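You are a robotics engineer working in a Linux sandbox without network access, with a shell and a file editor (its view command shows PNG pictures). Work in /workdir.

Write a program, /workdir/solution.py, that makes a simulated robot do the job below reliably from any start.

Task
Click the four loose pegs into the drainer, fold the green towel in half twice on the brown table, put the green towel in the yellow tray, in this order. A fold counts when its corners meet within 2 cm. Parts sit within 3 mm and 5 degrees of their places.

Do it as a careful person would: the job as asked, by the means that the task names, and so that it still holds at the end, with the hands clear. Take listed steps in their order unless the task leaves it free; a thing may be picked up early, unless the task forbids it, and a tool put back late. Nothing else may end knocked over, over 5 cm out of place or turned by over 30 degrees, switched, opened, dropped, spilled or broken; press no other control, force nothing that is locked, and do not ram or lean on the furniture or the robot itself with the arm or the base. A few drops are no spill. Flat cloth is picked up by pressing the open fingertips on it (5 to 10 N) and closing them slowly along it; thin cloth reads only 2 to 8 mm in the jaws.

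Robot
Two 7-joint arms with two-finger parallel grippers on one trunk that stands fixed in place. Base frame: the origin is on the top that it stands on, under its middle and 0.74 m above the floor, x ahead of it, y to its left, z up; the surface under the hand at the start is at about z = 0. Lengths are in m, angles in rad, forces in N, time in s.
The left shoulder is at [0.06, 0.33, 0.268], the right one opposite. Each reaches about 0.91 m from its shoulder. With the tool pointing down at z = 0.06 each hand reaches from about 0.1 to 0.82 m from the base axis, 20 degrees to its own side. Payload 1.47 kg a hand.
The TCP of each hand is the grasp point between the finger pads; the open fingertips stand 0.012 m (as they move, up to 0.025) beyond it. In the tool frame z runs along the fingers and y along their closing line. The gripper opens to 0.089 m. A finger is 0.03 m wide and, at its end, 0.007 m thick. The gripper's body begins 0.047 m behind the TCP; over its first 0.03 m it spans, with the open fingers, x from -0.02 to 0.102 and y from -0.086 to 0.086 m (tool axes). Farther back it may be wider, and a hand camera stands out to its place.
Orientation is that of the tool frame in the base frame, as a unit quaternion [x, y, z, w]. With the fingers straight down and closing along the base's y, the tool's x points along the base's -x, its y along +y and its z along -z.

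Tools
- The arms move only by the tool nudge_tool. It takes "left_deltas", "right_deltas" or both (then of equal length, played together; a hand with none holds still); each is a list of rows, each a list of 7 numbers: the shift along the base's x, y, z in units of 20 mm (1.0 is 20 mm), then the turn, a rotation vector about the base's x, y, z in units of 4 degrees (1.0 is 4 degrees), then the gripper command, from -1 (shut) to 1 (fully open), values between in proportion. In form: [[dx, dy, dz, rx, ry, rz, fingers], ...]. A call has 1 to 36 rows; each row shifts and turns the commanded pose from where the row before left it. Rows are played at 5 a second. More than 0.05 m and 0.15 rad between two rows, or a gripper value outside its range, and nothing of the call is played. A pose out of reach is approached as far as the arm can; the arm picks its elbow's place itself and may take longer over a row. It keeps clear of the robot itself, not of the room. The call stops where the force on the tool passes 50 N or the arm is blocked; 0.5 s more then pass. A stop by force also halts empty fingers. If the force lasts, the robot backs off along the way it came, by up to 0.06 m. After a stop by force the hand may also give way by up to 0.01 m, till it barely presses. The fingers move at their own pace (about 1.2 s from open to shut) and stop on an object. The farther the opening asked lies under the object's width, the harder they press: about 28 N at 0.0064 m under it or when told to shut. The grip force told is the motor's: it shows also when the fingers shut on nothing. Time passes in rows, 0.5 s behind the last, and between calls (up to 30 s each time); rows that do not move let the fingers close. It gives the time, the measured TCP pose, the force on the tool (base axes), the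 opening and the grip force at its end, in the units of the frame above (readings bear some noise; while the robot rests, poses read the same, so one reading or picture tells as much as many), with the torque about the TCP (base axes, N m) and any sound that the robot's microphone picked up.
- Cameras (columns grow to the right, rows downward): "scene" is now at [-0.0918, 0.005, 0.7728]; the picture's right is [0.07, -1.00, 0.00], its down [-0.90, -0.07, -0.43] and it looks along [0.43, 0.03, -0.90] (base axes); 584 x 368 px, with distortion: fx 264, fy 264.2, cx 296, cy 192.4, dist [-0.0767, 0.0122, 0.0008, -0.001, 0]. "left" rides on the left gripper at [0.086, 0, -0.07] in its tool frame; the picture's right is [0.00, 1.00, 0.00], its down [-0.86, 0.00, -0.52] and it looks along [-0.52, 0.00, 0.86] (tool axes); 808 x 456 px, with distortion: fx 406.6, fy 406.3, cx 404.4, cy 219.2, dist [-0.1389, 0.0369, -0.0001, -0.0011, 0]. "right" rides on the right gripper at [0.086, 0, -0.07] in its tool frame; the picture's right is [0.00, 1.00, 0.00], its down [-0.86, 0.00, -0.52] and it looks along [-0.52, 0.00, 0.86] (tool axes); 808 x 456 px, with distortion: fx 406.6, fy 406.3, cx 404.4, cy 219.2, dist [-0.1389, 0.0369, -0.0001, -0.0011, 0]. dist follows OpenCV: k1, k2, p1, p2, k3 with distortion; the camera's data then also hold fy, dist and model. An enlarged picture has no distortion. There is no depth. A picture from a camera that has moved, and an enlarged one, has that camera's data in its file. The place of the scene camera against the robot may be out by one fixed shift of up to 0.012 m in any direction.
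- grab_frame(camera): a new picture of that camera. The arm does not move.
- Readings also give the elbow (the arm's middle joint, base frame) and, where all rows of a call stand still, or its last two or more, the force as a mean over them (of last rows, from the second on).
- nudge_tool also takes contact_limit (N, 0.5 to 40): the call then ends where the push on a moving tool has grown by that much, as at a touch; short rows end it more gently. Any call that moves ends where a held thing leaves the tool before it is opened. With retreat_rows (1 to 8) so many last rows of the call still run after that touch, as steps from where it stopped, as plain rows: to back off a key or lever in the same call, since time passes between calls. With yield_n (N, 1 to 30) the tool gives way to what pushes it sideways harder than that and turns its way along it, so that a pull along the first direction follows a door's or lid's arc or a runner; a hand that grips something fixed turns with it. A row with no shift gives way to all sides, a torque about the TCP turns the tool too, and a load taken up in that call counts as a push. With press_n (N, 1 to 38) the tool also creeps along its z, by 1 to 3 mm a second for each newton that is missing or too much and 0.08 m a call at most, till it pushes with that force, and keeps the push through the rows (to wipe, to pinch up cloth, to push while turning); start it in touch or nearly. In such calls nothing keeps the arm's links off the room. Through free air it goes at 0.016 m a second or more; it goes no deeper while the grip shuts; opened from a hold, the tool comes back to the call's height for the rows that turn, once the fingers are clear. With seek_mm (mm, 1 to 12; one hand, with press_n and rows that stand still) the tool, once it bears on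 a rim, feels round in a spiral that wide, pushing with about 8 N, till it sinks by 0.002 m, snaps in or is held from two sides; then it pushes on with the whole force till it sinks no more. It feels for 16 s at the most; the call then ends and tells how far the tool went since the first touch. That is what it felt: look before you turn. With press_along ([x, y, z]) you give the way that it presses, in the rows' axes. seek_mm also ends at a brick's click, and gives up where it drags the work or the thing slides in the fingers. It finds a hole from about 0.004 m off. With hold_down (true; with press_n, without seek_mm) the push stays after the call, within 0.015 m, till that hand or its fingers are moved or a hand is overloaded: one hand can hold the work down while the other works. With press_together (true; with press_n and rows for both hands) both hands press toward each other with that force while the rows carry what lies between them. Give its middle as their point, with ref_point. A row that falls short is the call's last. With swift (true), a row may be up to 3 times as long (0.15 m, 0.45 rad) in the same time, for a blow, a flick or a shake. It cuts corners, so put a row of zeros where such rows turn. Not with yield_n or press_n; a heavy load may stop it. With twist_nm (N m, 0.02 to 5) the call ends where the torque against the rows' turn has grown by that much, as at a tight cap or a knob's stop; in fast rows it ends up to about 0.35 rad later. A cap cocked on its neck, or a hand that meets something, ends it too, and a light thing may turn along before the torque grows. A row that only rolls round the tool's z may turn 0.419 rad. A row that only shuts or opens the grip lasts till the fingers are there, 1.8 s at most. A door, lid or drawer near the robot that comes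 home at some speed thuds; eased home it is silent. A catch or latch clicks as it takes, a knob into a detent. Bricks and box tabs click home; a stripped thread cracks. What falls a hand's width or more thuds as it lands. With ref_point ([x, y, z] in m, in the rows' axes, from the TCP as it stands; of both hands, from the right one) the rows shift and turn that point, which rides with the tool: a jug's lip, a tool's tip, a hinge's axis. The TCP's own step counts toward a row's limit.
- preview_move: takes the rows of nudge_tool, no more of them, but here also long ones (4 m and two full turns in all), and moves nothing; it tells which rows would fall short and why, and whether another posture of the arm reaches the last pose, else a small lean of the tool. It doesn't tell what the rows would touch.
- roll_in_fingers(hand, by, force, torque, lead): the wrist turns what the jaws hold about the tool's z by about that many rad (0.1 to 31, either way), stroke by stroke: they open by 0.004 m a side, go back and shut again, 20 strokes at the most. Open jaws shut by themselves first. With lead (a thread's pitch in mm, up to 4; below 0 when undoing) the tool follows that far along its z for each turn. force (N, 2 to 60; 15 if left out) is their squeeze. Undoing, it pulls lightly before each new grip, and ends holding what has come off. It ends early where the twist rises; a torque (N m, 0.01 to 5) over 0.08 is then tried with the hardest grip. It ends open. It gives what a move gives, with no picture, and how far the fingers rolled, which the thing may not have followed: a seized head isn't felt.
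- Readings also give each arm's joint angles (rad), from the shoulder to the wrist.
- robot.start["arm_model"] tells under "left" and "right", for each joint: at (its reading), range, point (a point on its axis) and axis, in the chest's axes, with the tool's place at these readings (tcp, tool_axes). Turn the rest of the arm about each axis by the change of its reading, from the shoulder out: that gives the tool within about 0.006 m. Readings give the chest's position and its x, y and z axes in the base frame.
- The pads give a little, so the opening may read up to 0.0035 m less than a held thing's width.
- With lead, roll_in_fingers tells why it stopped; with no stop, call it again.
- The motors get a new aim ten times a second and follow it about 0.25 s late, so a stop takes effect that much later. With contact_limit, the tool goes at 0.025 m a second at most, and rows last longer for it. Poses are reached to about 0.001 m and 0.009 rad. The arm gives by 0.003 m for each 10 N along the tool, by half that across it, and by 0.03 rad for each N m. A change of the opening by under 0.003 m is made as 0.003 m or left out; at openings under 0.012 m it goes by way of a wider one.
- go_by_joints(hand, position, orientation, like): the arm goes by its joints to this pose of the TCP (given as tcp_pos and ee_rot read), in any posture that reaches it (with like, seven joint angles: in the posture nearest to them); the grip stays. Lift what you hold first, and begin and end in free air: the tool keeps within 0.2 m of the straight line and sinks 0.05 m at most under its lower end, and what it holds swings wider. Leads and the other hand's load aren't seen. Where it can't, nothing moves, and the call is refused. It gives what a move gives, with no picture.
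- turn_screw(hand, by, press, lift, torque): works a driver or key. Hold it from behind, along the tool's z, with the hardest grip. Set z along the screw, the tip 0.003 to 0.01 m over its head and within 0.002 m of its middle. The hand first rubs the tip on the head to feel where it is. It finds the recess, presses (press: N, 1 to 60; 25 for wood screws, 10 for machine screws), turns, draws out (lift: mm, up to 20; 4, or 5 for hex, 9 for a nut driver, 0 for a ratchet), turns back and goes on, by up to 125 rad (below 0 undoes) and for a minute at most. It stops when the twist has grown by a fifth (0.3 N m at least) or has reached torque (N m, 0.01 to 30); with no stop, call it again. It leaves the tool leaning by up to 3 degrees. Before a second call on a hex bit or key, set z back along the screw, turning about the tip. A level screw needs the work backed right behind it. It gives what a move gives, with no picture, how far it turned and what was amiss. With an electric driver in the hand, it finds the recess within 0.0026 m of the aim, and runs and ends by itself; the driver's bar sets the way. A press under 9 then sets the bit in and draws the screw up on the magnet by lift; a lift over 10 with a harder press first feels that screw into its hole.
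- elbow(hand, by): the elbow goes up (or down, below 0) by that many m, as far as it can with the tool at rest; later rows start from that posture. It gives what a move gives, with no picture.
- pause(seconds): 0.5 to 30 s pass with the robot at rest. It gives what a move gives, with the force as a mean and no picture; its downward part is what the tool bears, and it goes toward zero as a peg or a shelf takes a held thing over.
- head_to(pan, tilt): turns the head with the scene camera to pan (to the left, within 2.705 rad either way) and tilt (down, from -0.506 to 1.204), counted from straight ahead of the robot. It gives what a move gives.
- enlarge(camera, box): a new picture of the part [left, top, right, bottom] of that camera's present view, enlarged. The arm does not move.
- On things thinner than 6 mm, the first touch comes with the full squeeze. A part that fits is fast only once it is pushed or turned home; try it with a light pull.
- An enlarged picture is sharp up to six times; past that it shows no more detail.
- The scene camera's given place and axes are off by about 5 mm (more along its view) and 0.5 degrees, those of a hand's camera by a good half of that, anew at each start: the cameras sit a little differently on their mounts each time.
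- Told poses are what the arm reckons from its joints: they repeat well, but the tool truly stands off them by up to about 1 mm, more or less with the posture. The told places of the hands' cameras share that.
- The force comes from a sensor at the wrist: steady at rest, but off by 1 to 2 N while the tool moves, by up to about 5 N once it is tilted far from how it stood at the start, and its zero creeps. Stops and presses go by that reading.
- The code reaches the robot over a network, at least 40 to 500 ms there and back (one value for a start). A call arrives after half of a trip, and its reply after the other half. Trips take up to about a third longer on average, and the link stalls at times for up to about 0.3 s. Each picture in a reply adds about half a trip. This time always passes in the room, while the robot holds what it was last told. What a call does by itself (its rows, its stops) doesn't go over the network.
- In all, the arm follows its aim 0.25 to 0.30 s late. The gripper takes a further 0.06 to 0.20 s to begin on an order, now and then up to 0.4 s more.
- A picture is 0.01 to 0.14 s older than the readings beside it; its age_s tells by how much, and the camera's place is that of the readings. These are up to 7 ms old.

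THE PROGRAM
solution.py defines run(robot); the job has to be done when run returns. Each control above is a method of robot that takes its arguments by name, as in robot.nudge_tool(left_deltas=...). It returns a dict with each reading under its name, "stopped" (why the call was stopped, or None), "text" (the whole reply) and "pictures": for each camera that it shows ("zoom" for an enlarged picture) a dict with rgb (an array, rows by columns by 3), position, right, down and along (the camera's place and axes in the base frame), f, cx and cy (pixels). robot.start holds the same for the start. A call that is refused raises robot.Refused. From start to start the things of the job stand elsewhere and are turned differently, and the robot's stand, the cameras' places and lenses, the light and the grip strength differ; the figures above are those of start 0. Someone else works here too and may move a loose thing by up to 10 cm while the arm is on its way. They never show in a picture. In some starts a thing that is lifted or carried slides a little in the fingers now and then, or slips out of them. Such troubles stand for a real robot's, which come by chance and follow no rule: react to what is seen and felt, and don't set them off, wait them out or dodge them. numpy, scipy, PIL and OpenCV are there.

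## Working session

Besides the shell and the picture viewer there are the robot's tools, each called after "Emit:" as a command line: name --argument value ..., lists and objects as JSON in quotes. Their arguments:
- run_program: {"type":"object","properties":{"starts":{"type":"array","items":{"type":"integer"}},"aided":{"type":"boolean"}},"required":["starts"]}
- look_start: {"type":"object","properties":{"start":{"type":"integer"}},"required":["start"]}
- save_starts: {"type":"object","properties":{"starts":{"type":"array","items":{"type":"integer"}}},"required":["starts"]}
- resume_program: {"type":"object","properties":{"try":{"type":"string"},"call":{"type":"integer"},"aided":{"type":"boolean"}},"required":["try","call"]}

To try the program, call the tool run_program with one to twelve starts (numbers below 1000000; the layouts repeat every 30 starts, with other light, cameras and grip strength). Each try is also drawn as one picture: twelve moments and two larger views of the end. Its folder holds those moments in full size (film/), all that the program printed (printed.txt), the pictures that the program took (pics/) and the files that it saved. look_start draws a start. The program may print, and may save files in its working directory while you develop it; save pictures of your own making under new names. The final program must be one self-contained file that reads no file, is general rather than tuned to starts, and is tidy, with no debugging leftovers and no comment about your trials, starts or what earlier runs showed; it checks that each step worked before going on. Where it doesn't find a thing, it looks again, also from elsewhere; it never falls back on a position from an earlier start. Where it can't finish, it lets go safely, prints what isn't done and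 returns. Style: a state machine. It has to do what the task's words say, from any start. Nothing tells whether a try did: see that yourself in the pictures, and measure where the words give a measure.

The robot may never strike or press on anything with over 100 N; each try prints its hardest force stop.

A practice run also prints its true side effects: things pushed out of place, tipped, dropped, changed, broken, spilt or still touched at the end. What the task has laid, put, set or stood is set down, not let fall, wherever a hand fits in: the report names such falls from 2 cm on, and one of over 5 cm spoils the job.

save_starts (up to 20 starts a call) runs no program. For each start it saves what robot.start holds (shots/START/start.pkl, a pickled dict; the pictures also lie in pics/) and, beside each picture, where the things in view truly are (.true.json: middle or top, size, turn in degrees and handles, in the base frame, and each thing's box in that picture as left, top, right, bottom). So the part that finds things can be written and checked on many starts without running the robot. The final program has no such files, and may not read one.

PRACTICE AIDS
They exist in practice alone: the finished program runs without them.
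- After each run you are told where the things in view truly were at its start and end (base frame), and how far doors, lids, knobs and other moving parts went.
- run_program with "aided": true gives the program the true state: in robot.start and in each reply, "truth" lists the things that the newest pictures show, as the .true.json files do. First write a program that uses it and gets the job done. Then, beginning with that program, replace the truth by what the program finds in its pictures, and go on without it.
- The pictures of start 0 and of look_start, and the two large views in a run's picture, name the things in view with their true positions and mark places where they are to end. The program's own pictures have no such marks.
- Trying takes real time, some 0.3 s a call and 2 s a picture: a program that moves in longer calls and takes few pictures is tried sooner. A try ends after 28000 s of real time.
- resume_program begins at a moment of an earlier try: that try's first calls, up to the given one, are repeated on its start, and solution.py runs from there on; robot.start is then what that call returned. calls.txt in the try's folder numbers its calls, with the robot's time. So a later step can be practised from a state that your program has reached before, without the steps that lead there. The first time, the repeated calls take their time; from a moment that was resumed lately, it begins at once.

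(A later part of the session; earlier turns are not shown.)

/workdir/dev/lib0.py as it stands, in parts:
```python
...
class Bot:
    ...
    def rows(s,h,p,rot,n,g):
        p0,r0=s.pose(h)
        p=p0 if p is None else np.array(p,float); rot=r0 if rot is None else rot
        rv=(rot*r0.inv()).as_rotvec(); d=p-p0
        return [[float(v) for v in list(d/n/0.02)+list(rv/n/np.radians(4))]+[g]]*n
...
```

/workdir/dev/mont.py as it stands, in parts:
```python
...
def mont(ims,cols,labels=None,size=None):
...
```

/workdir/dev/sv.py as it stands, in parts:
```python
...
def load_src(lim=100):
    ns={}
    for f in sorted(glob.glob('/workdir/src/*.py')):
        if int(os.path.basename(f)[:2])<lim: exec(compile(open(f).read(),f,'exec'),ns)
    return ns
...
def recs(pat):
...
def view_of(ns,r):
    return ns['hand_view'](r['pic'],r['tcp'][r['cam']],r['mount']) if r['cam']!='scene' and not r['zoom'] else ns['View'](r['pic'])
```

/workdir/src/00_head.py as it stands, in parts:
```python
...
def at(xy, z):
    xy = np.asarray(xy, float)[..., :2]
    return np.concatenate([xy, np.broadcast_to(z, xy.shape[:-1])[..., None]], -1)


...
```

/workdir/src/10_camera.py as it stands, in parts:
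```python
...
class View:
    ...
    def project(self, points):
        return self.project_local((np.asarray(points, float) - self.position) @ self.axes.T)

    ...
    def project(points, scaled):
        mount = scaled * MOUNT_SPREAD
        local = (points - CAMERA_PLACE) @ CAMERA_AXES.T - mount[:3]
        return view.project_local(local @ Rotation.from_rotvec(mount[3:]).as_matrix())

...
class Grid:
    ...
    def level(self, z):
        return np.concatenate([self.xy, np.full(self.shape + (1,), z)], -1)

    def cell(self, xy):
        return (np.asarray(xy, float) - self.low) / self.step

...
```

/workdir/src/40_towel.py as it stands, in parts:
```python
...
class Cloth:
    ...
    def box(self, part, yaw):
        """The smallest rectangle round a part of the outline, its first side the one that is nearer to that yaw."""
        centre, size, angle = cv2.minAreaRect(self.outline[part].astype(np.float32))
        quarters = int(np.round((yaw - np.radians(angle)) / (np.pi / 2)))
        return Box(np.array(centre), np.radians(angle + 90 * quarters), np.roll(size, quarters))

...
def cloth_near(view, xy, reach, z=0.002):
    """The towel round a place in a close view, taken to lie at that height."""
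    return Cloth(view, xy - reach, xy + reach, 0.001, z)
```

View /workdir/view/a.png

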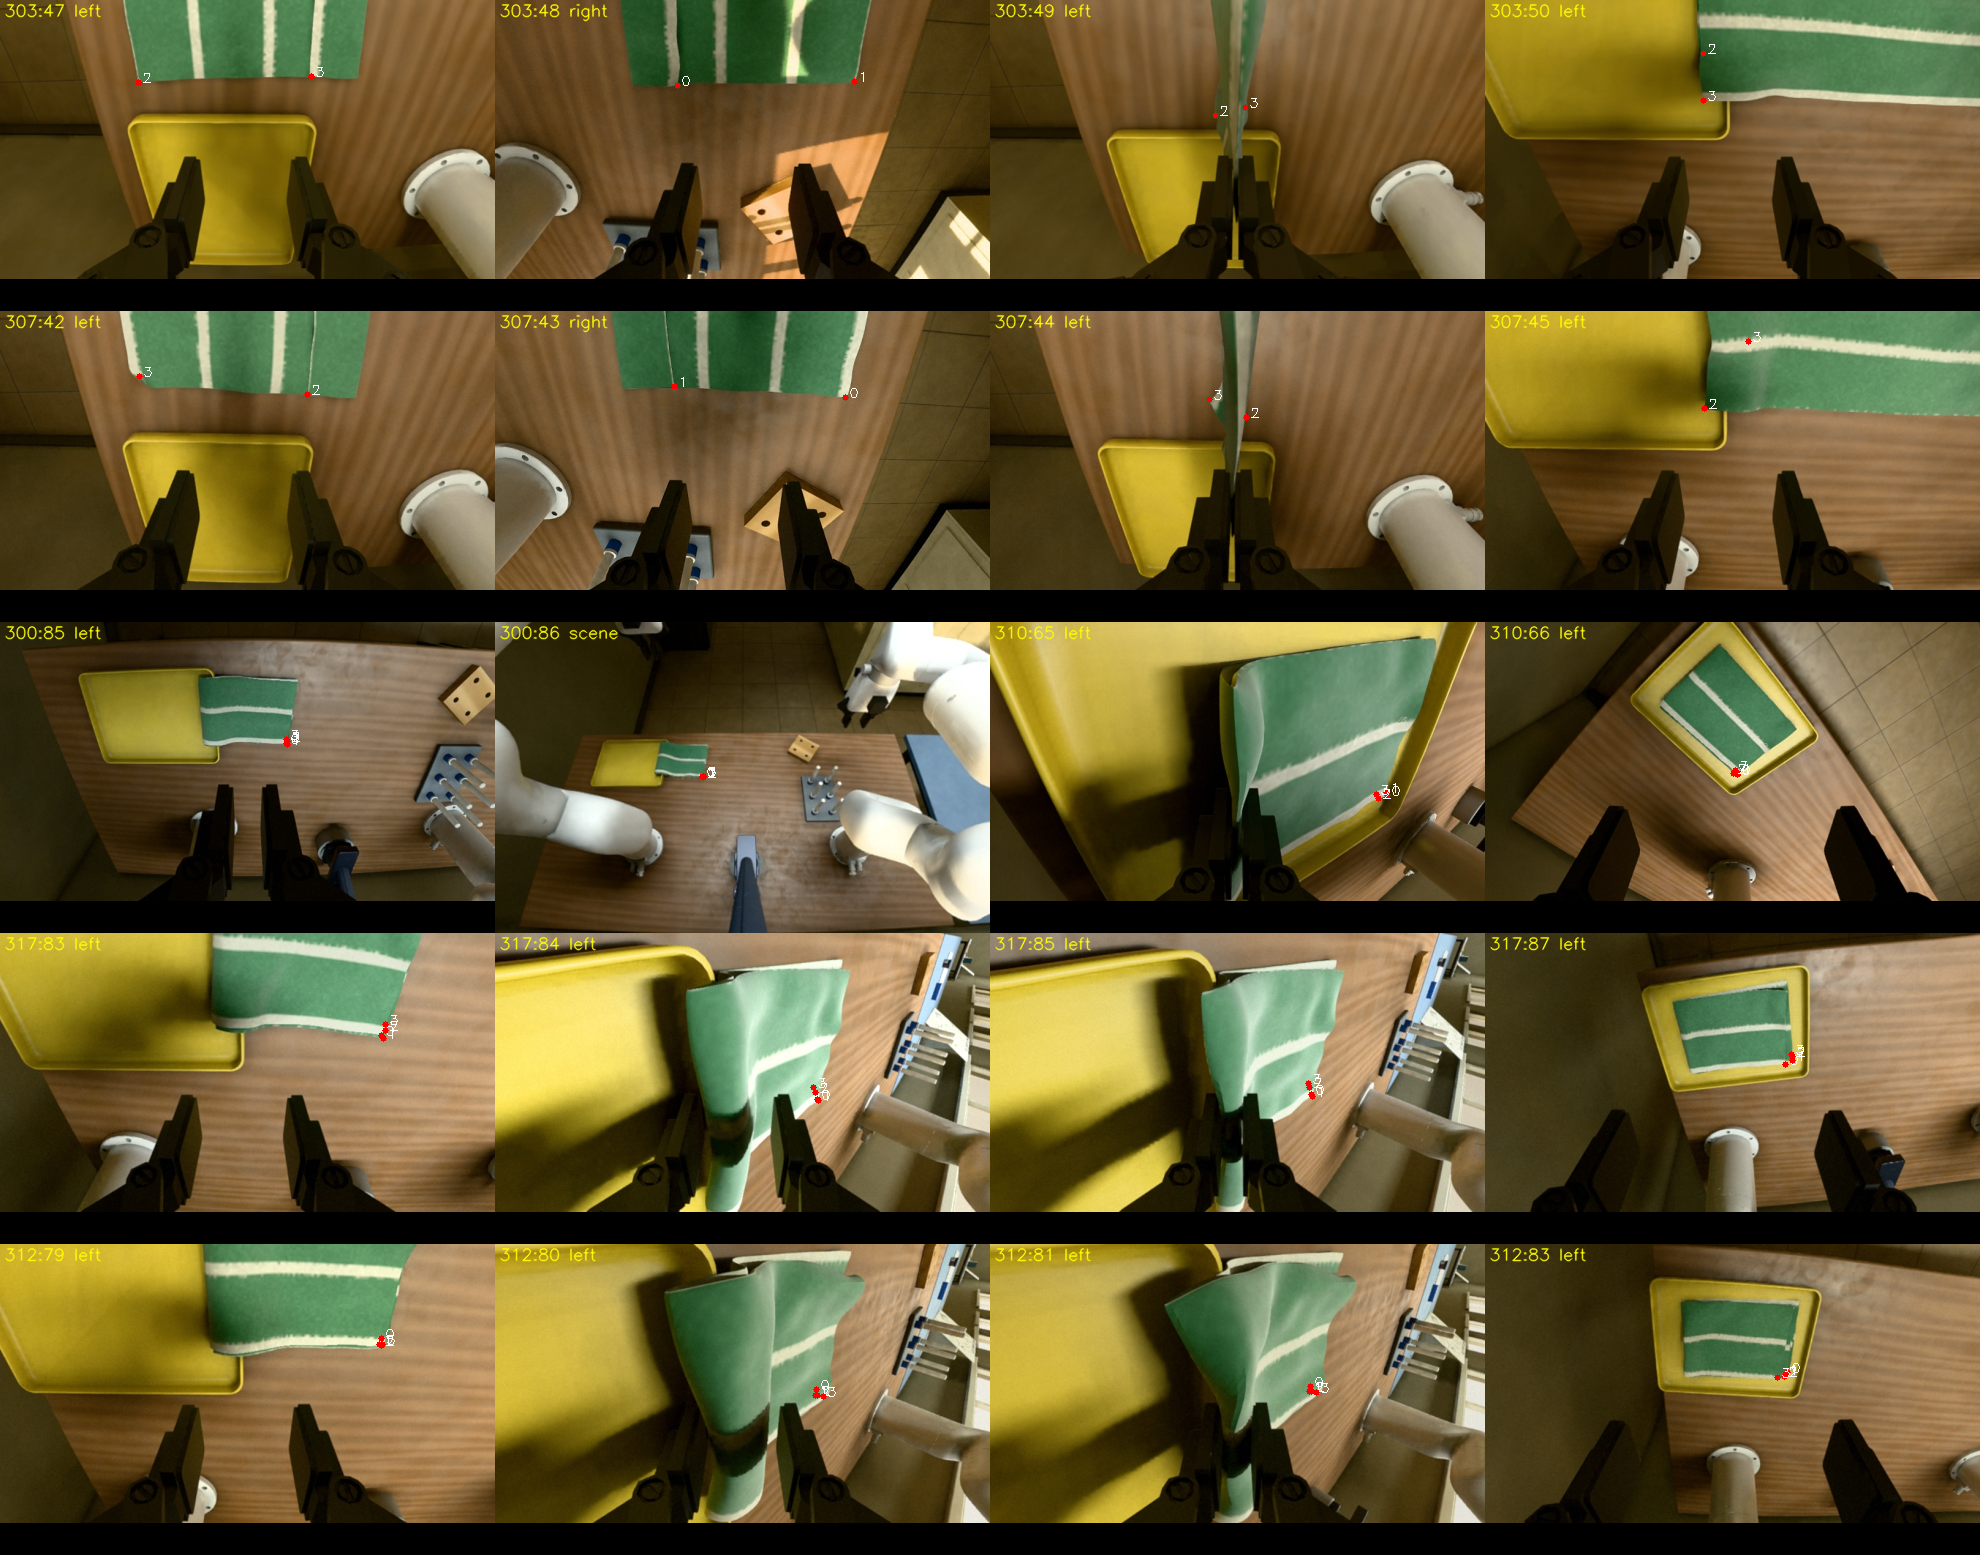

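```bash
cd /workdir; cat > dev/st8.py <<'E'
# per fold attempt: the four corners before fold 1 (height), after fold 1, after fold 2 and in the tray
import re,glob,sys,numpy as np,itertools
def spread(C): return max(np.linalg.norm(a-b) for a,b in itertools.combinations(C,2))*1000
for run in sys.argv[1:]:
  for f in sorted(glob.glob(f'/workdir/runs/{run}*/log.txt')):
    L=[l.split() for l in open(f)]; raw=open(f).read().split('\n'); far={}; cur=None; st=None; rows=[]; flat=None
    for p,l in zip(L,raw):
        if len(p)<5: continue
        if p[3]=='state':
            st=p[4]
            if st=='fold_once': cur=dict(far=dict(far),flat=flat,v=p[2]); rows.append(cur)
            if st=='size_up': cur=None
        if p[3]=='far' and 'true' in l: far[p[5]]=(int(re.search(r'true#(\d)',l)[1]),round(1000*float(re.search(r'\] \((\S+)',l)[1])),int(re.search(r' (\d+)mm',l)[1]),round(1000*float(re.search(r'z(\S+)\)',l)[1])))
        if p[3]=='TRUTH':
            C=np.array(eval(p[4]))
            if st=='size_up': flat=C
            if cur is not None: cur[st]=C
        if cur is not None and p[3]=='end' and p[4] in('left','right'): cur.setdefault('hand',p[4])
        if cur is not None and p[3:5]==['end','held']: cur.setdefault('held',[]).append(round(float(p[5])*1000,1))
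        if cur is not None and p[3]=='excess': cur['ex']=round(float(p[4])*1000)
        if cur is not None and p[3]=='overhang': cur['o'+st]=round(float(p[4])*1000)
    for r in rows:
        if 'hand' not in r: continue
        A=r['far'][r['hand']]; B=r['far']['left' if r['hand']=='right' else 'right']; a,b=A[0],B[0]; an,bn=a^1,b^1; s=1 if r['hand']=='left' else -1
        d=lambda C,i,j:'(%3.0f %3.0f %3.0f)'%tuple((C[i]-C[j])*(1000,1000*s,1000))
        o=f"{f.split('/')[-2][9:]} {r['v']} Afar g{A[1]} d{A[2]} z{A[3]:<2} Bfar g{B[1]} d{B[2]} z{B[3]:<2} nearz {r['flat'][an,2]*1000:2.0f} {r['flat'][bn,2]*1000:2.0f}"
        if 'draw_back' in r: o+=f" |F1 A{d(r['draw_back'],a,an)} B{d(r['draw_back'],b,bn)} o{r.get('ofold_twice')} ex{r.get('ex')}"
        for k in('fold_twice','check_towel'):
            if k in r and spread(r[k])<90: o+=f" |{spread(r[k]):2.0f} xy{spread(r[k][:,:2]):2.0f} top-bot{d(r[k],a,b)}"
        print(o,'o',r.get('ocarry'),r.get('held'))
E
python dev/st8.py 065 066
```

```text
271 v45 Afar g0 d3 z1  Bfar g0 d5 z1  nearz 15  9 |F1 A(  6  -1  -2) B(  6   0  -1) o8 ex-4 |10 xy 8 top-bot( -6   4   7) | 9 xy 7 top-bot( -6   4   5) o 23 [2.4, 5.7]
272 v53 Afar g0 d4 z1  Bfar g2 d4 z1  nearz  6  9 |F1 A(  7   5   1) B(  7   7  -4) o10 ex0 |11 xy10 top-bot(  3 -10   3) o 2 [2.5]
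274 v44 Afar g0 d3 z1  Bfar g0 d3 z1  nearz  3  2 |F1 A(  3  27  -6) B(  5   8  -4) oNone exNone o None None
275 v64 Afar g0 d2 z7  Bfar g0 d7 z6  nearz  3  4 |F1 A(  3  -2  -3) B(  6  -4   0) o10 ex-5 |12 xy10 top-bot( -6  -1  10) |12 xy10 top-bot( -7   2   9) o 22 [2.4, 4.4]
278 v51 Afar g0 d4 z5  Bfar g1 d1 z1  nearz 16  9 |F1 A( -9  22  -1) B(  5   3  -2) o12 exNone o None [0.0]
278 v81 Afar g1 d10 z19 Bfar g0 d3 z4  nearz  9  3 |F1 A(  9  -1 -11) B(  6  -6   0) o11 ex-6 |32 xy21 top-bot(  4  18  26) |31 xy21 top-bot(  1  18  25) o 24 [2.8, 5.9]
281 v39 Afar g3 d2 z1  Bfar g0 d4 z8  nearz  4  3 |F1 A(  3  -8  -9) B(  9  -9 -10) oNone exNone o None None
284 v43 Afar g1 d1 z1  Bfar g0 d6 z1  nearz 10  4 |F1 A(  4   1 -14) B(  6  -3  -4) oNone exNone o None None
297 v59 Afar g0 d2 z2  Bfar g0 d3 z1  nearz 10  3 |F1 A(  6   0  -3) B(  6  -1  -1) o12 ex-4 |10 xy 5 top-bot( -1   1   9) |10 xy 5 top-bot( -2   3   9) o 24 [2.7, 4.6]
300 v72 Afar g0 d3 z2  Bfar g1 d0 z1  nearz  9 10 |F1 A(  5   2  -1) B(  5   1   0) o12 ex-8 |10 xy 9 top-bot( -5   0   7) o None [2.4]
303 v48 Afar g0 d7 z1  Bfar g0 d3 z1  nearz  6 12 |F1 A( 41   0 -12) B(  9  11   5) o19 ex1 |37 xy28 top-bot( 17  -6  24) |17 xy 6 top-bot(  1   3  17) o 9 [6.8, 4.1]
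304 v55 Afar g0 d2 z1  Bfar g2 d3 z1  nearz  6  5 |F1 A(  8   2  -4) B( 10  -2   0) o18 ex-8 | 9 xy 9 top-bot( -2   5   4) | 7 xy 6 top-bot( -1   4   4) o 26 [2.7, 6.5]
306 v66 Afar g0 d3 z1  Bfar g0 d4 z1  nearz  3 15 |F1 A(  1   8  -9) B( -1   0  -2) o14 ex-1 |11 xy 4 top-bot(  1  -3  11) |10 xy 3 top-bot( -1  -1  10) o 22 [2.9, 4.3]
307 v43 Afar g8 d17 z14 Bfar g0 d5 z1  nearz  2  3 |F1 A( 57 -39 -15) B( 16  -9   0) o13 exNone o None [1.9]
307 v80 Afar g0 d1 z1  Bfar g1 d5 z1  nearz 15  4 |F1 A( -1   1  -3) B(  5  -1 -10) o18 ex3 |25 xy24 top-bot( -4 -20   7) o -8 [2.9]
309 v48 Afar g0 d3 z8  Bfar g0 d6 z8  nearz 15  5 |F1 A(  6 -10   9) B(  5   3  -2) o18 ex0 |21 xy18 top-bot( 10   7  15) |18 xy16 top-bot(  7   8  13) o 12 [2.9, 10.8]
310 v49 Afar g0 d4 z6  Bfar g4 d4 z1  nearz 14  9 |F1 A(  3   2  -7) B( 12   7  -1) o15 ex0 |13 xy12 top-bot(  4  -9   8) |10 xy 9 top-bot(  2  -5   8) o 25 [2.9, 4.3]
312 v65 Afar g0 d0 z1  Bfar g2 d1 z1  nearz  2  3 |F1 A(  5  10 -15) B(  6  -2  -6) o14 ex-8 |12 xy 7 top-bot( -2   4  11) |21 xy20 top-bot( -8  18   6) o 26 [2.8, 14.0]
313 v46 Afar g2 d11 z19 Bfar g0 d4 z2  nearz 11  2 |F1 A(  9  -1  -4) B(  3  -8  -6) o12 ex-7 |25 xy16 top-bot(  8  12  21) |23 xy14 top-bot(  5  11  20) o 24 [2.8, 5.2]
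315 v44 Afar g4 d11 z14 Bfar g0 d4 z2  nearz  4  8 |F1 A( 14  -1 -10) B(  6  -8  -1) o14 ex-7 |23 xy19 top-bot(  8  13  17) |23 xy19 top-bot(  5  13  17) o 25 [2.8, 4.8]
317 v70 Afar g0 d3 z4  Bfar g0 d2 z4  nearz 12  6 |F1 A(  8   1  -4) B(  6   1  -1) o12 ex-2 |15 xy12 top-bot( -8   6   9) |22 xy19 top-bot(-13  14  11) o 20 [3.0, 10.4]
```

```bash
cd /workdir/dev; cat sv.py; cat > /tmp/t.py <<'E'
from sv import *; from mont import *
ns=load_src(); globals().update({k:v for k,v in ns.items() if not k.startswith('__')})
ims=[];lab=[]
for run,n in (('066_start310',66),('066_start317',87),('066_start309',66),('065_start275',83),('066_start312',83),('066_start306',83)):
    R=recs(run); v=view_of(ns,R[n]); C=[t for t in R[n]['truth'] if 'own_corners' in t][0]; c=np.array(C['middle'][:2])
    cl=cloth_near(v,c,.15,.009); px=v.project(cl.grid.level(.009)).astype(np.float32)
    im=cv2.remap(v.rgb[:,:,::-1].copy(),px[...,0],px[...,1],cv2.INTER_LINEAR); im=cv2.resize(im,None,fx=2,fy=2)
    cv2.polylines(im,[cl.cells*2],True,(255,0,255),1)
    for p in cl.grid.cell(np.array(C['own_corners'])[:,:2]): cv2.circle(im,(int(2*p[0]),int(2*p[1])),2,(0,0,255),-1)
    ims.append(im); lab.append(run[-3:]+str(np.round(cl.box(slice(None),np.pi/2).size,3))+str(np.round(v.position-at(c,0),2)))
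cv2.imwrite('/workdir/view/a.png',mont(ims,3,lab))
E
PYTHONPATH=.:$PYTHONPATH python /tmp/t.py
```

```text
import pickle,glob,json,sys,os
sys.path.insert(0,'/workdir/dev')
def load_src(lim=100):
    ns={}
    for f in sorted(glob.glob('/workdir/src/*.py')):
        if int(os.path.basename(f)[:2])<lim: exec(compile(open(f).read(),f,'exec'),ns)
    return ns
def surveys(pat='014'):
    out={}
    for d in glob.glob(f'/workdir/runs/{pat}_start*'):
        if os.path.exists(d+'/survey.pkl'): out[int(d.split('start')[-1])]=pickle.load(open(d+'/survey.pkl','rb'))
    return dict(sorted(out.items()))
def views(ns,sv):
    import numpy as np
    V={}
    for h in ns['HANDS']:
        m=ns['find_mount'](ns['View'](sv[h+'_open']))
        if m is None: print('no mount',h); m=np.zeros(6)
        for k in ('_open','_shut'): V[h+k]=ns['hand_view'](sv[h+k],np.array(sv['reading'][h+'_tcp_pos']),m)
    V['scene']=ns['View'](sv['scene']); return V
def truth(s,extra=()):
    out=[]
    for f in glob.glob(f'/workdir/shots/{s}/pics/*.true.json'):
        d=json.load(open(f)); out+=d if isinstance(d,list) else d.get('things',[])
    out+=list(extra); u={}
    for t in out: u[t['name']+str(t.get('centre'))]=t
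    return list(u.values())
def get(T,name,key='centre'): return [t for t in T if t['name']==name and key in t]
def rundir(pat):
    return sorted(glob.glob('/workdir/runs/'+pat+('' if 'start' in pat else '*')))[-1]
def recs(pat):
    import cv2
    out={}
    with open(rundir(pat)+'/views.pkl','rb') as f:
        while True:
            try: r=pickle.load(f)
            except EOFError: break
            r['pic']['rgb']=cv2.imdecode(r['pic']['rgb'],1); out[r['n']]=r
    return out
def view_of(ns,r):
    return ns['hand_view'](r['pic'],r['tcp'][r['cam']],r['mount']) if r['cam']!='scene' and not r['zoom'] else ns['View'](r['pic'])Traceback (most recent call last):
  File "/tmp/t.py", line 5, in <module>
    R=recs(run); v=view_of(ns,R[n]); C=[t for t in R[n]['truth'] if 'own_corners' in t][0]; c=np.array(C['middle'][:2])
                                                                                                       ~^^^^^^^^^^
KeyError: 'middle'
```

View /workdir/view/a.png

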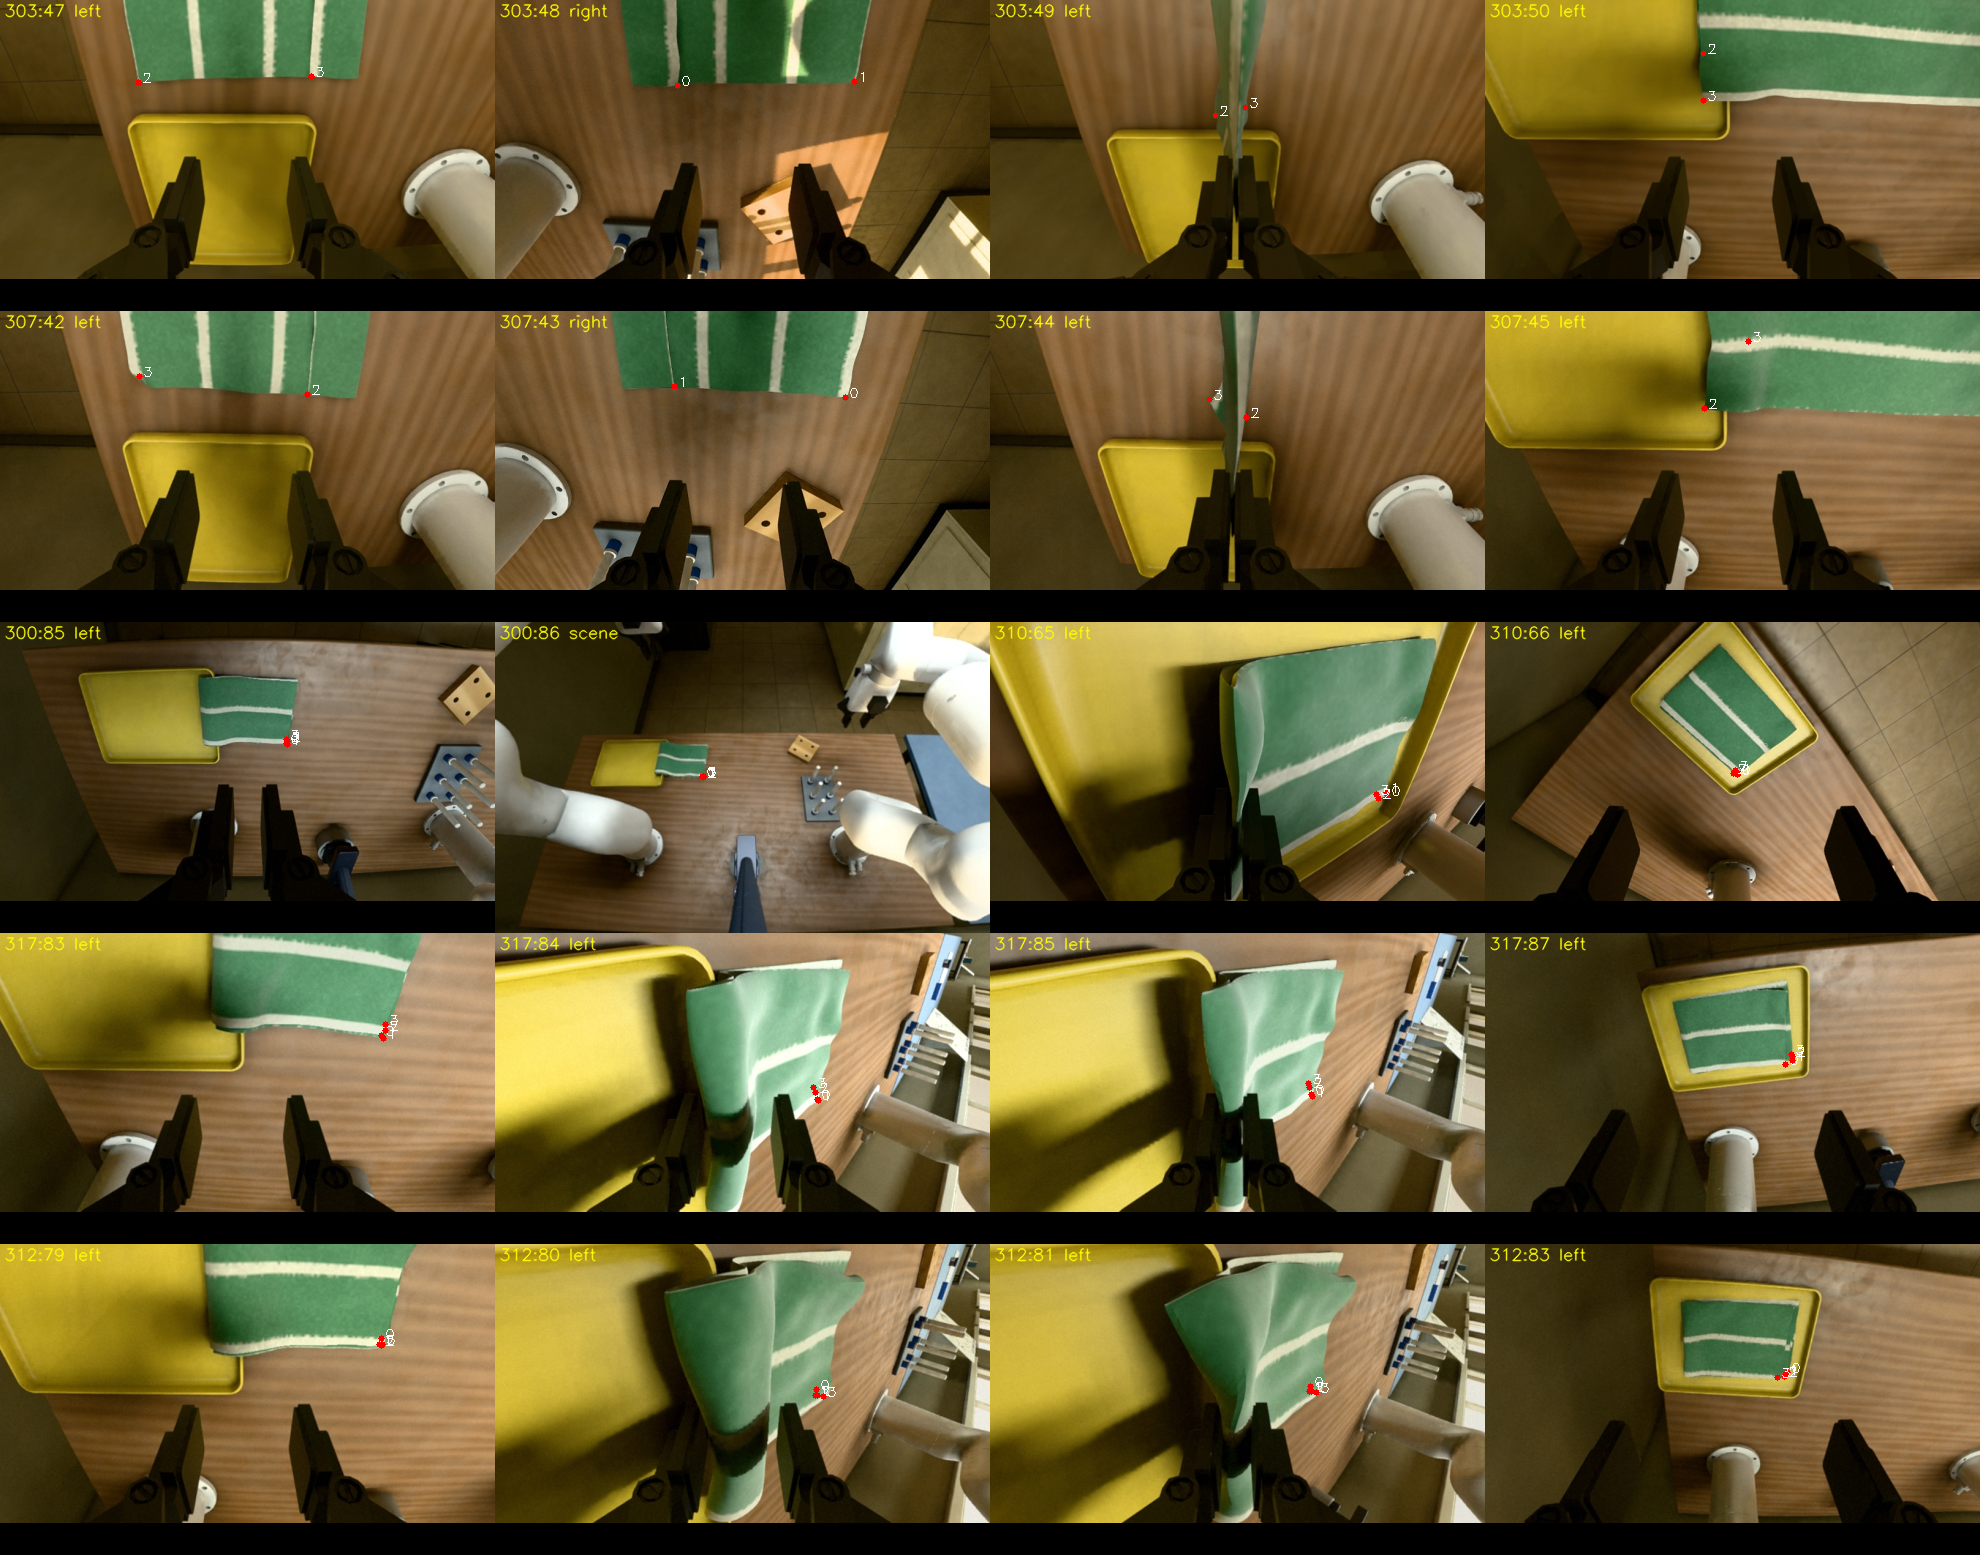

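```bash
cd /workdir; wc -l src/*; cat src/65_fold.py
```

```text
    62 src/00_head.py
   164 src/10_camera.py
   232 src/20_motion.py
   202 src/30_things.py
   168 src/40_towel.py
    57 src/50_job.py
   203 src/55_pegs.py
   143 src/58_room.py
   333 src/60_spread.py
   275 src/65_fold.py
    64 src/90_run.py
  1903 total
# ---------------------------------------------------------------- the job: folding the towel
LAID_Z = 0.036
# From a hanging fold's touch-down to its place: the share of the way that is left, and the share of the height.
TRAILING = ((1.0, 1.0), (0.7, 0.87), (0.42, 0.55), (0.15, 0.16), (0.0, 0.0))
# The once folded towel's end is laid well over the tray's rim, then drawn back until it no longer droops.
LAID_OVER, OVERHANG = 0.036, 0.0205
END_GRIP = 0.05             # where that end is taken, from its corners
END_OPENING, END_LEAN = 0.036, np.radians(47)
STAYS = 0.155               # this much of the towel stays on the table, which brings the second fold just over the rim


def trailing(end, back, hang, drag):
    """Places for a hand that lays what hangs from it down behind itself."""
    run, top = hang - TIPS + drag, hang + 0.004
    return [at(end + run * back, top + 0.04), *(at(end + left * run * back, LAID_Z + high * (top - LAID_Z))
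                                                for left, high in TRAILING)]


def pad_at(place, az, lean, toward, opening):
    """The pose that has the tip of the lower pad at that place, the fingers slanting toward a direction."""
    back, upper = at(-np.sin(lean) * toward, np.cos(lean)), at(np.cos(lean) * toward, np.sin(lean))
    reach = np.interp(opening, (0.0, 0.045, MAX_OPENING), (TIPS, 0.0215, 0.012))
    return Pose(place + reach * back + opening / 2 * upper, az, lean * toward)


class Folder(Spreader):
    """The states that fold the towel twice and lay it in the tray."""

    def __init__(self, robot):
        super().__init__(robot)
        self.tolerance = CORNER_GAP     # how much of a corner may be missing; it grows if one will not lie flat

    def corners_whole(self):
        return max(self.missing.values()) < self.tolerance

    def look_down(self, hand, xy, az):
        above = easy(hand, at(xy, 0.17), az)
        if distance(self.arms.place(hand), above.p) > 0.04:
            self.move_over({hand: above})
        self.arms.go(hand, above, opening=ASTRIDE, slack=0.02)
        return self.arms.look(hand)

    def far_corner(self, hand, edge):
        """A close view of the short edge on the hand's side, and its far corner as it would lie if flat, or None."""
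        inward, along = -SIDE[hand] * direction(edge.yaw), across(direction(edge.yaw))
        tip = edge.centre - edge.size[0] / 2 * inward
        cloth = cloth_near(self.look_down(hand, tip + 0.11 * along, heading(inward)), tip + 0.11 * along, 0.2)
        for run, depth in ((inward, along), (along, inward)):
            tip = tip + (cloth.edge(tip, run, depth, (0.03, 0.08)) + FRINGE) * depth
        note("far corner", hand, tip, np.isfinite(tip).all() and (cloth.gap(tip), true_near(Corner(tip, 0, 0))))
        return cloth, Corner(tip, heading(inward + along), np.pi / 2) if np.isfinite(tip).all() else None

    def astride_middle(self, hand, edge):
        """The hand on the towel's middle line at the short edge on its side; None unless that edge lies straight."""
        inward, along = -SIDE[hand] * direction(edge.yaw), across(direction(edge.yaw))
        cloth, corner = self.far_corner(hand, edge)
        if corner and cloth.gap(corner.tip) > CORNER_GAP and self.iron(hand, corner):
            cloth, corner = self.far_corner(hand, edge)
        if corner is None:
            return None
        self.missing[hand] = max(self.missing[hand], cloth.gap(corner.tip))
        middle, runs = TOWEL[1] / 2, np.arange(0.05, 0.3, 0.002)
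        inside = cloth.edge(corner.tip, along, inward, (middle - 0.02, middle + 0.02), 0.035)
        stripe = cloth.stripe(corner.tip + 0.01 * inward, along, inward, middle - 0.025, middle + 0.02)
        depth = runs[np.argmin(cloth.profile(cloth.mask, corner.tip, along, inward, runs, (0.03, 0.045, 0.06)) > 0.5)]
        note("end", hand, corner.tip, "stripe", stripe, "depth", depth, "inside", inside)
        if not (abs(stripe - middle) < 0.011 and depth > 0.212 and np.isfinite(inside)):
            return None
        xy = corner.tip + stripe_side(middle, stripe) * along + (inside + HEM_INSIDE) * inward
        return Pose(at(xy, TIPS), heading(inward)) if self.hand_fits(hand, xy, heading(inward), ASTRIDE) else None

    def size_up(self):
        """Looks at how the towel lies. If it is flat, both hands take its middle line; else it is spread further."""
        cloth = self.find_towel()
        patch = Grid(self.spot(-0.2, -0.19, 0.0)[:2], self.spot(0.0, 0.19, 0.0)[:2], 0.005)
        if cloth.view.sample(yellowness(cloth.view), patch.level(TRAY_RIM)).mean() > 0.03:
            raise Setback("the tray stands on the towel's patch")
        edge = cloth.far_edge()
        note("edge", tuple(edge), cloth.area, self.missing)
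        flat = abs(edge.size[0] - TOWEL[0]) < 0.025 and edge.size[1] > 0.25 and cloth.area > 0.068
        if not (flat and self.corners_whole()):
            return self.take_corner(cloth)
        self.slide_tray(self.tray_aside)
        poses = {hand: self.astride_middle(hand, edge) for hand in HANDS}
        if all(poses.values()) and self.corners_whole():
            if self.nip(poses):
                return self.fold_once
            self.let_go(*HANDS)
            return self.size_up
        self.park(*HANDS)
        if self.corners_whole():
            return self.take_corner(cloth)
        self.tolerance += 0.002
        return self.take_corner(cloth, single=True)

    def fold_once(self):
        """Lifts the towel by its middle line and trails it down double, one end on the tray's rim."""
        arms, side = self.arms, SIDE[self.tray_hand]
        half = np.array([0.0, self.span() / 2 + 0.0015, 0.0])
        self.together({hand: easy(hand, at(arms.place(hand), 0.18), arms.pose(hand).az) for hand in HANDS}, step=0.015)
        arms.look("left")
        end = self.tray.centre + (0.055, -side * (TRAY_SIZE[0] / 2 - LAID_OVER + HEM_INSIDE + half[1]))
        way = [{hand: easy(hand, place + SIDE[hand] * half + (hand == self.tray_hand) * 0.026 * UP, -SIDE[hand] * np.pi / 2)
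                for hand in HANDS} for place in trailing(end, direction(np.pi), TOWEL[1] / 2 + 0.013, 0.065)]
        way = [{hand: pose._replace(p=pose.p - at(TIPS * pose.lean, 0.0)) for hand, pose in stage.items()} for stage in way]
        self.together(way[0], step=0.02)
        self.check_holds(*HANDS)
        self.together(*way[1:], step=0.012)
        self.check_holds(*HANDS)
        return self.draw_back

    def leave_fold(self, hand):
        """Opens a hand away from the fold that it holds, and lifts it off."""
        self.arms.ease_fingers({hand: direction(np.pi)}, np.linspace(0.005, 0.054, 8))
        self.arms.go(hand, self.arms.shifted(hand, 0.05 * UP), step=0.025)

    def draw_back(self):
        """The hand at the towel's other end draws it back until a finger fits under the end on the rim."""
        arms, hand, puller = self.arms, self.tray_hand, OTHER[self.tray_hand]
        toward, corner = np.array([0.0, SIDE[puller]]), arms.place(hand)[:2] - (TOWEL[1] / 2 - 0.013, 0.0)
        self.leave_fold(hand)
        for pull in (0.012, 0.003, 0.003, 0.004, 0.006):
            arms.go(puller, arms.shifted(puller, at(pull * toward, 0.0)), step=0.005)
            overhang = self.end_on_rim(corner, toward, END_GRIP, TRAY_RIM + 0.003)[2]
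            note_truth(arms)
            if overhang < OVERHANG:
                break
        self.leave_fold(puller)
        return self.fold_twice

    def lying_box(self):
        """The rectangle of the folded towel's part that lies flat on the table, pointing away from the tray."""
        cloth = self.from_above(self.tray_hand, self.spot(-0.11, 0.1 * SIDE[self.tray_hand], 0.0)[:2])
        part = self.tray.outside(cloth.outline) > 0.05
        box = cloth.box(part if part.any() else slice(None), np.pi / 2)
        width = np.median(cloth.profile(cloth.mask, box.centre, direction(box.yaw), across(direction(box.yaw)),
                                        np.linspace(-0.4, 0.4, 9) * box.size[0], np.arange(-0.15, 0.15, 0.001))) * 0.3
        note("box", tuple(box), "width", width)
        if not 0.0 < width - TOWEL[1] / 2 < 0.015:
            raise Setback("the towel did not fold as it should")
        return box._replace(yaw=box.yaw - np.pi * (self.tray_hand == "left"))

    def find_end(self, hand, corner, inward, beside, z):
        """The place on an end of the folded towel, at height z, that lies that far beside the corner at its near edge."""
        along = across(inward) * np.sign(across(inward)[0])
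        view = self.look_down(hand, corner + 0.025 * along + 0.02 * inward, heading(along))
        side, end = (cloth_near(view, corner, 0.15, height) for height in (z / 2, z))
        corner = corner + (side.edge(corner, inward, along, (0.015, 0.055), 0.035) + FRINGE + beside) * along
        place = corner + (end.edge(corner, along, inward, (-0.035, 0.015), 0.04) + FRINGE) * inward
        note("end", hand, place)
        if np.isnan(place).any():
            raise Setback("the folded towel's end was not found")
        return place

    def rim_under(self, place, toward, beside=0.0):
        """Where the line through a place leaves the tray in that direction; it may pass that far beside the tray."""
        points = place + np.arange(-0.45, 0.1, 0.0005)[:, None] * toward
        inside = points[self.tray._replace(size=TRAY_SIZE + (0.0, 2 * beside)).outside(points) < 0]
        if not len(inside):
            raise Setback("the towel does not lie in line with the tray")
        return inside[-1]

    def end_on_rim(self, near, toward, beside, height):
        """A place on the end that overhangs the rim, beside the corner near; the rim's place there; the overhang."""
        end = self.find_end(self.tray_hand, self.rim_under(near, toward, 0.02) - 0.015 * toward, toward, beside, height)
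        rim = self.rim_under(end, toward)
        note("overhang", (rim - end) @ toward)
        if not 0.003 < (rim - end) @ toward < 0.04:
            raise Setback("the towel's end does not lie on the tray's rim")
        return end, rim, (rim - end) @ toward

    def find_overhang(self, beside, height):
        """The end and the rim as end_on_rim gives them, and the way along the towel."""
        self.park(OTHER[self.tray_hand])
        box = self.lying_box()
        toward = direction(box.yaw)
        corner = box.centre - box.size[1] / 2 * SIDE[self.tray_hand] * across(toward)
        return *self.end_on_rim(corner, toward, beside, height)[:2], toward

    def take_end(self, rim, toward):
        """Slips the lower finger under the end that overhangs the rim, and closes on it while lifting it."""
        arms, hand = self.arms, self.tray_hand
        start, az = rim - 0.006 * toward, heading(SIDE[hand] * across(toward))
        arms.go(hand, *(pad_at(at(start - 0.04 * toward, z), az, END_LEAN, toward, END_OPENING) for z in (0.08, 0.0135)),
                step=0.025, opening=END_OPENING)
        arms.go(hand, pad_at(at(start, 0.0135), az, END_LEAN, toward, END_OPENING), step=0.008)
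        arms.look(hand)
        arms.steer(hand, [(pad_at(at(start + 0.004 * share ** 3 * toward, 0.0135 + 0.014 * share), az, END_LEAN, toward, width), width)
                          for share, width in zip(np.linspace(0, 1, 9)[1:], np.linspace(END_OPENING, NEARLY_SHUT, 9)[1:])])
        arms.grip({hand: 0.0})
        note("end held", arms.opening(hand))
        arms.look(hand); note_truth(arms)
        self.check_holds(hand)

    def fold_twice(self):
        """Draws the towel over the rim by half, and turns that half back over on to the other end."""
        arms, hand = self.arms, self.tray_hand
        end, rim, toward = self.find_overhang(END_GRIP, TRAY_RIM + 0.003)
        self.take_end(rim, toward)
        az, depth = heading(SIDE[hand] * across(toward)), distance(end, rim)
        corner = rim + STAYS * toward - END_GRIP * SIDE[hand] * across(toward)
        pull = 0.197 - depth
        for _ in range(3):
            arms.go(hand, pad_at(at(rim - 0.9 * pull * toward, 0.026 + 0.42 * pull), az, np.radians(35), toward, 0.003), step=0.012)
            goal = self.find_end(OTHER[hand], corner, -toward, END_GRIP, 0.003)
            excess = (goal - rim) @ toward - STAYS
            note("excess", excess); note_truth(arms)
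            if excess < 0.004:
                break
            pull += 0.6 * excess
        self.park(OTHER[hand])
        arms.look(hand)
        self.check_holds(hand)
        toward = unit(goal - rim)
        az, last = heading(SIDE[hand] * across(toward)), np.radians(20)
        stop = goal - (depth + 0.007) * toward
        hinge, radius = at(rim - 0.016 * toward, 0.025), TOWEL[0] / 2 - depth - 0.005
        way = [pad_at(hinge + radius * at(-np.sin(lean) * toward, np.cos(lean)), az, 0.55 * lean, toward, 0.003)
               for lean in np.radians([40, 20, 0, -20])] + [pad_at(at(stop, 0.024), az, -last, toward, 0.003)]
        arms.go(hand, *way, step=0.015)
        arms.look(hand); note_truth(arms)
        self.check_holds(hand)
        arms.grip({hand: 0.014})
        arms.go(hand, arms.shifted(hand, at(0.03 * toward, 0.0)), arms.shifted(hand, at(0.04 * toward, 0.03)), step=0.008)
        arms.look(hand); note_truth(arms)
        return self.carry

    def carry(self):
        """Takes the folded towel by its last fold and draws it over the rim into the tray."""
        arms, hand = self.arms, self.tray_hand
        end, rim, toward = self.find_overhang(TOWEL[1] / 4, TRAY_RIM + 0.008)
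        self.take_end(rim, toward)
        arms.go(hand, arms.shifted(hand, 0.008 * UP))
        back = direction(self.tray.yaw) * np.sign(direction(self.tray.yaw) @ toward)
        az, depth = heading(SIDE[hand] * across(back)), distance(end, rim)
        way = [pad_at(at(self.tray.centre + run * back, z), az, np.radians(lean), back, 0.005)
               for run, z, lean in ((0.06, 0.036, 40), (-0.03, 0.03, 40), (depth - 0.09, 0.014, 30))]
        arms.go(hand, *way, step=0.012)
        arms.look(hand); note_truth(arms)
        self.check_holds(hand)
        arms.steer(hand, [(pad_at(at(self.tray.centre + (depth - 0.09) * back, 0.014), az, np.radians(30), back, width), width)
                          for width in (0.012, 0.02, 0.028)])
        arms.go(hand, arms.shifted(hand, at(-0.014 * back, 0.006)), arms.shifted(hand, at(-0.035 * back, 0.06)), step=0.008)
        return self.check_towel

    def check_towel(self):
        """Looks whether the towel lies in the tray, and has the size that two good folds give."""
        arms, hand = self.arms, self.tray_hand
        view = self.look_at_tray()
        cloth = cloth_near(view, self.tray.centre, 0.24, TRAY_FLOOR + 0.005)
        box = cloth.box(slice(None), self.tray.yaw)
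        note("packet", tuple(box), cloth.area, self.tray.outside(cloth.outline).max()); note_truth(self.arms)
        if cloth.area < 0.015 or self.tray.outside(cloth.outline).max() > 0.005:
            raise Setback("the towel does not lie in the tray")
        if (np.abs(box.size - 2 * FRINGE - TOWEL / 2) > (0.012, 0.02)).any():
            raise Setback("the towel in the tray is not neatly folded")
        return self.towel_done

    def put_down(self):
        """After a setback: takes empty hands out of the way, lays down the towel if it is held, and lets go."""
        arms = self.arms
        holding = [hand for hand in HANDS if self.holds(hand)]
        for hand in HANDS:
            if hand not in holding:
                self.let_go(hand)
                arms.go(hand, arms.shifted(hand, (0.0, 0.04 * SIDE[hand] * (self.span() < 0.2), 0.03)), slack=1.0)
                self.park(hand)
        if len(holding) == 2 and any(arms.place(hand)[2] > 0.13 for hand in holding):
            self.trail(min(self.span(), 0.34))
        elif len(holding) == 1 and arms.place(holding[0])[2] > 0.06:
            self.holder = holding[0]
            self.draw_out(LANE_DOWN)
        self.let_go(*HANDS)
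        self.missing = dict.fromkeys(HANDS, np.inf)
        return self.make_room
```

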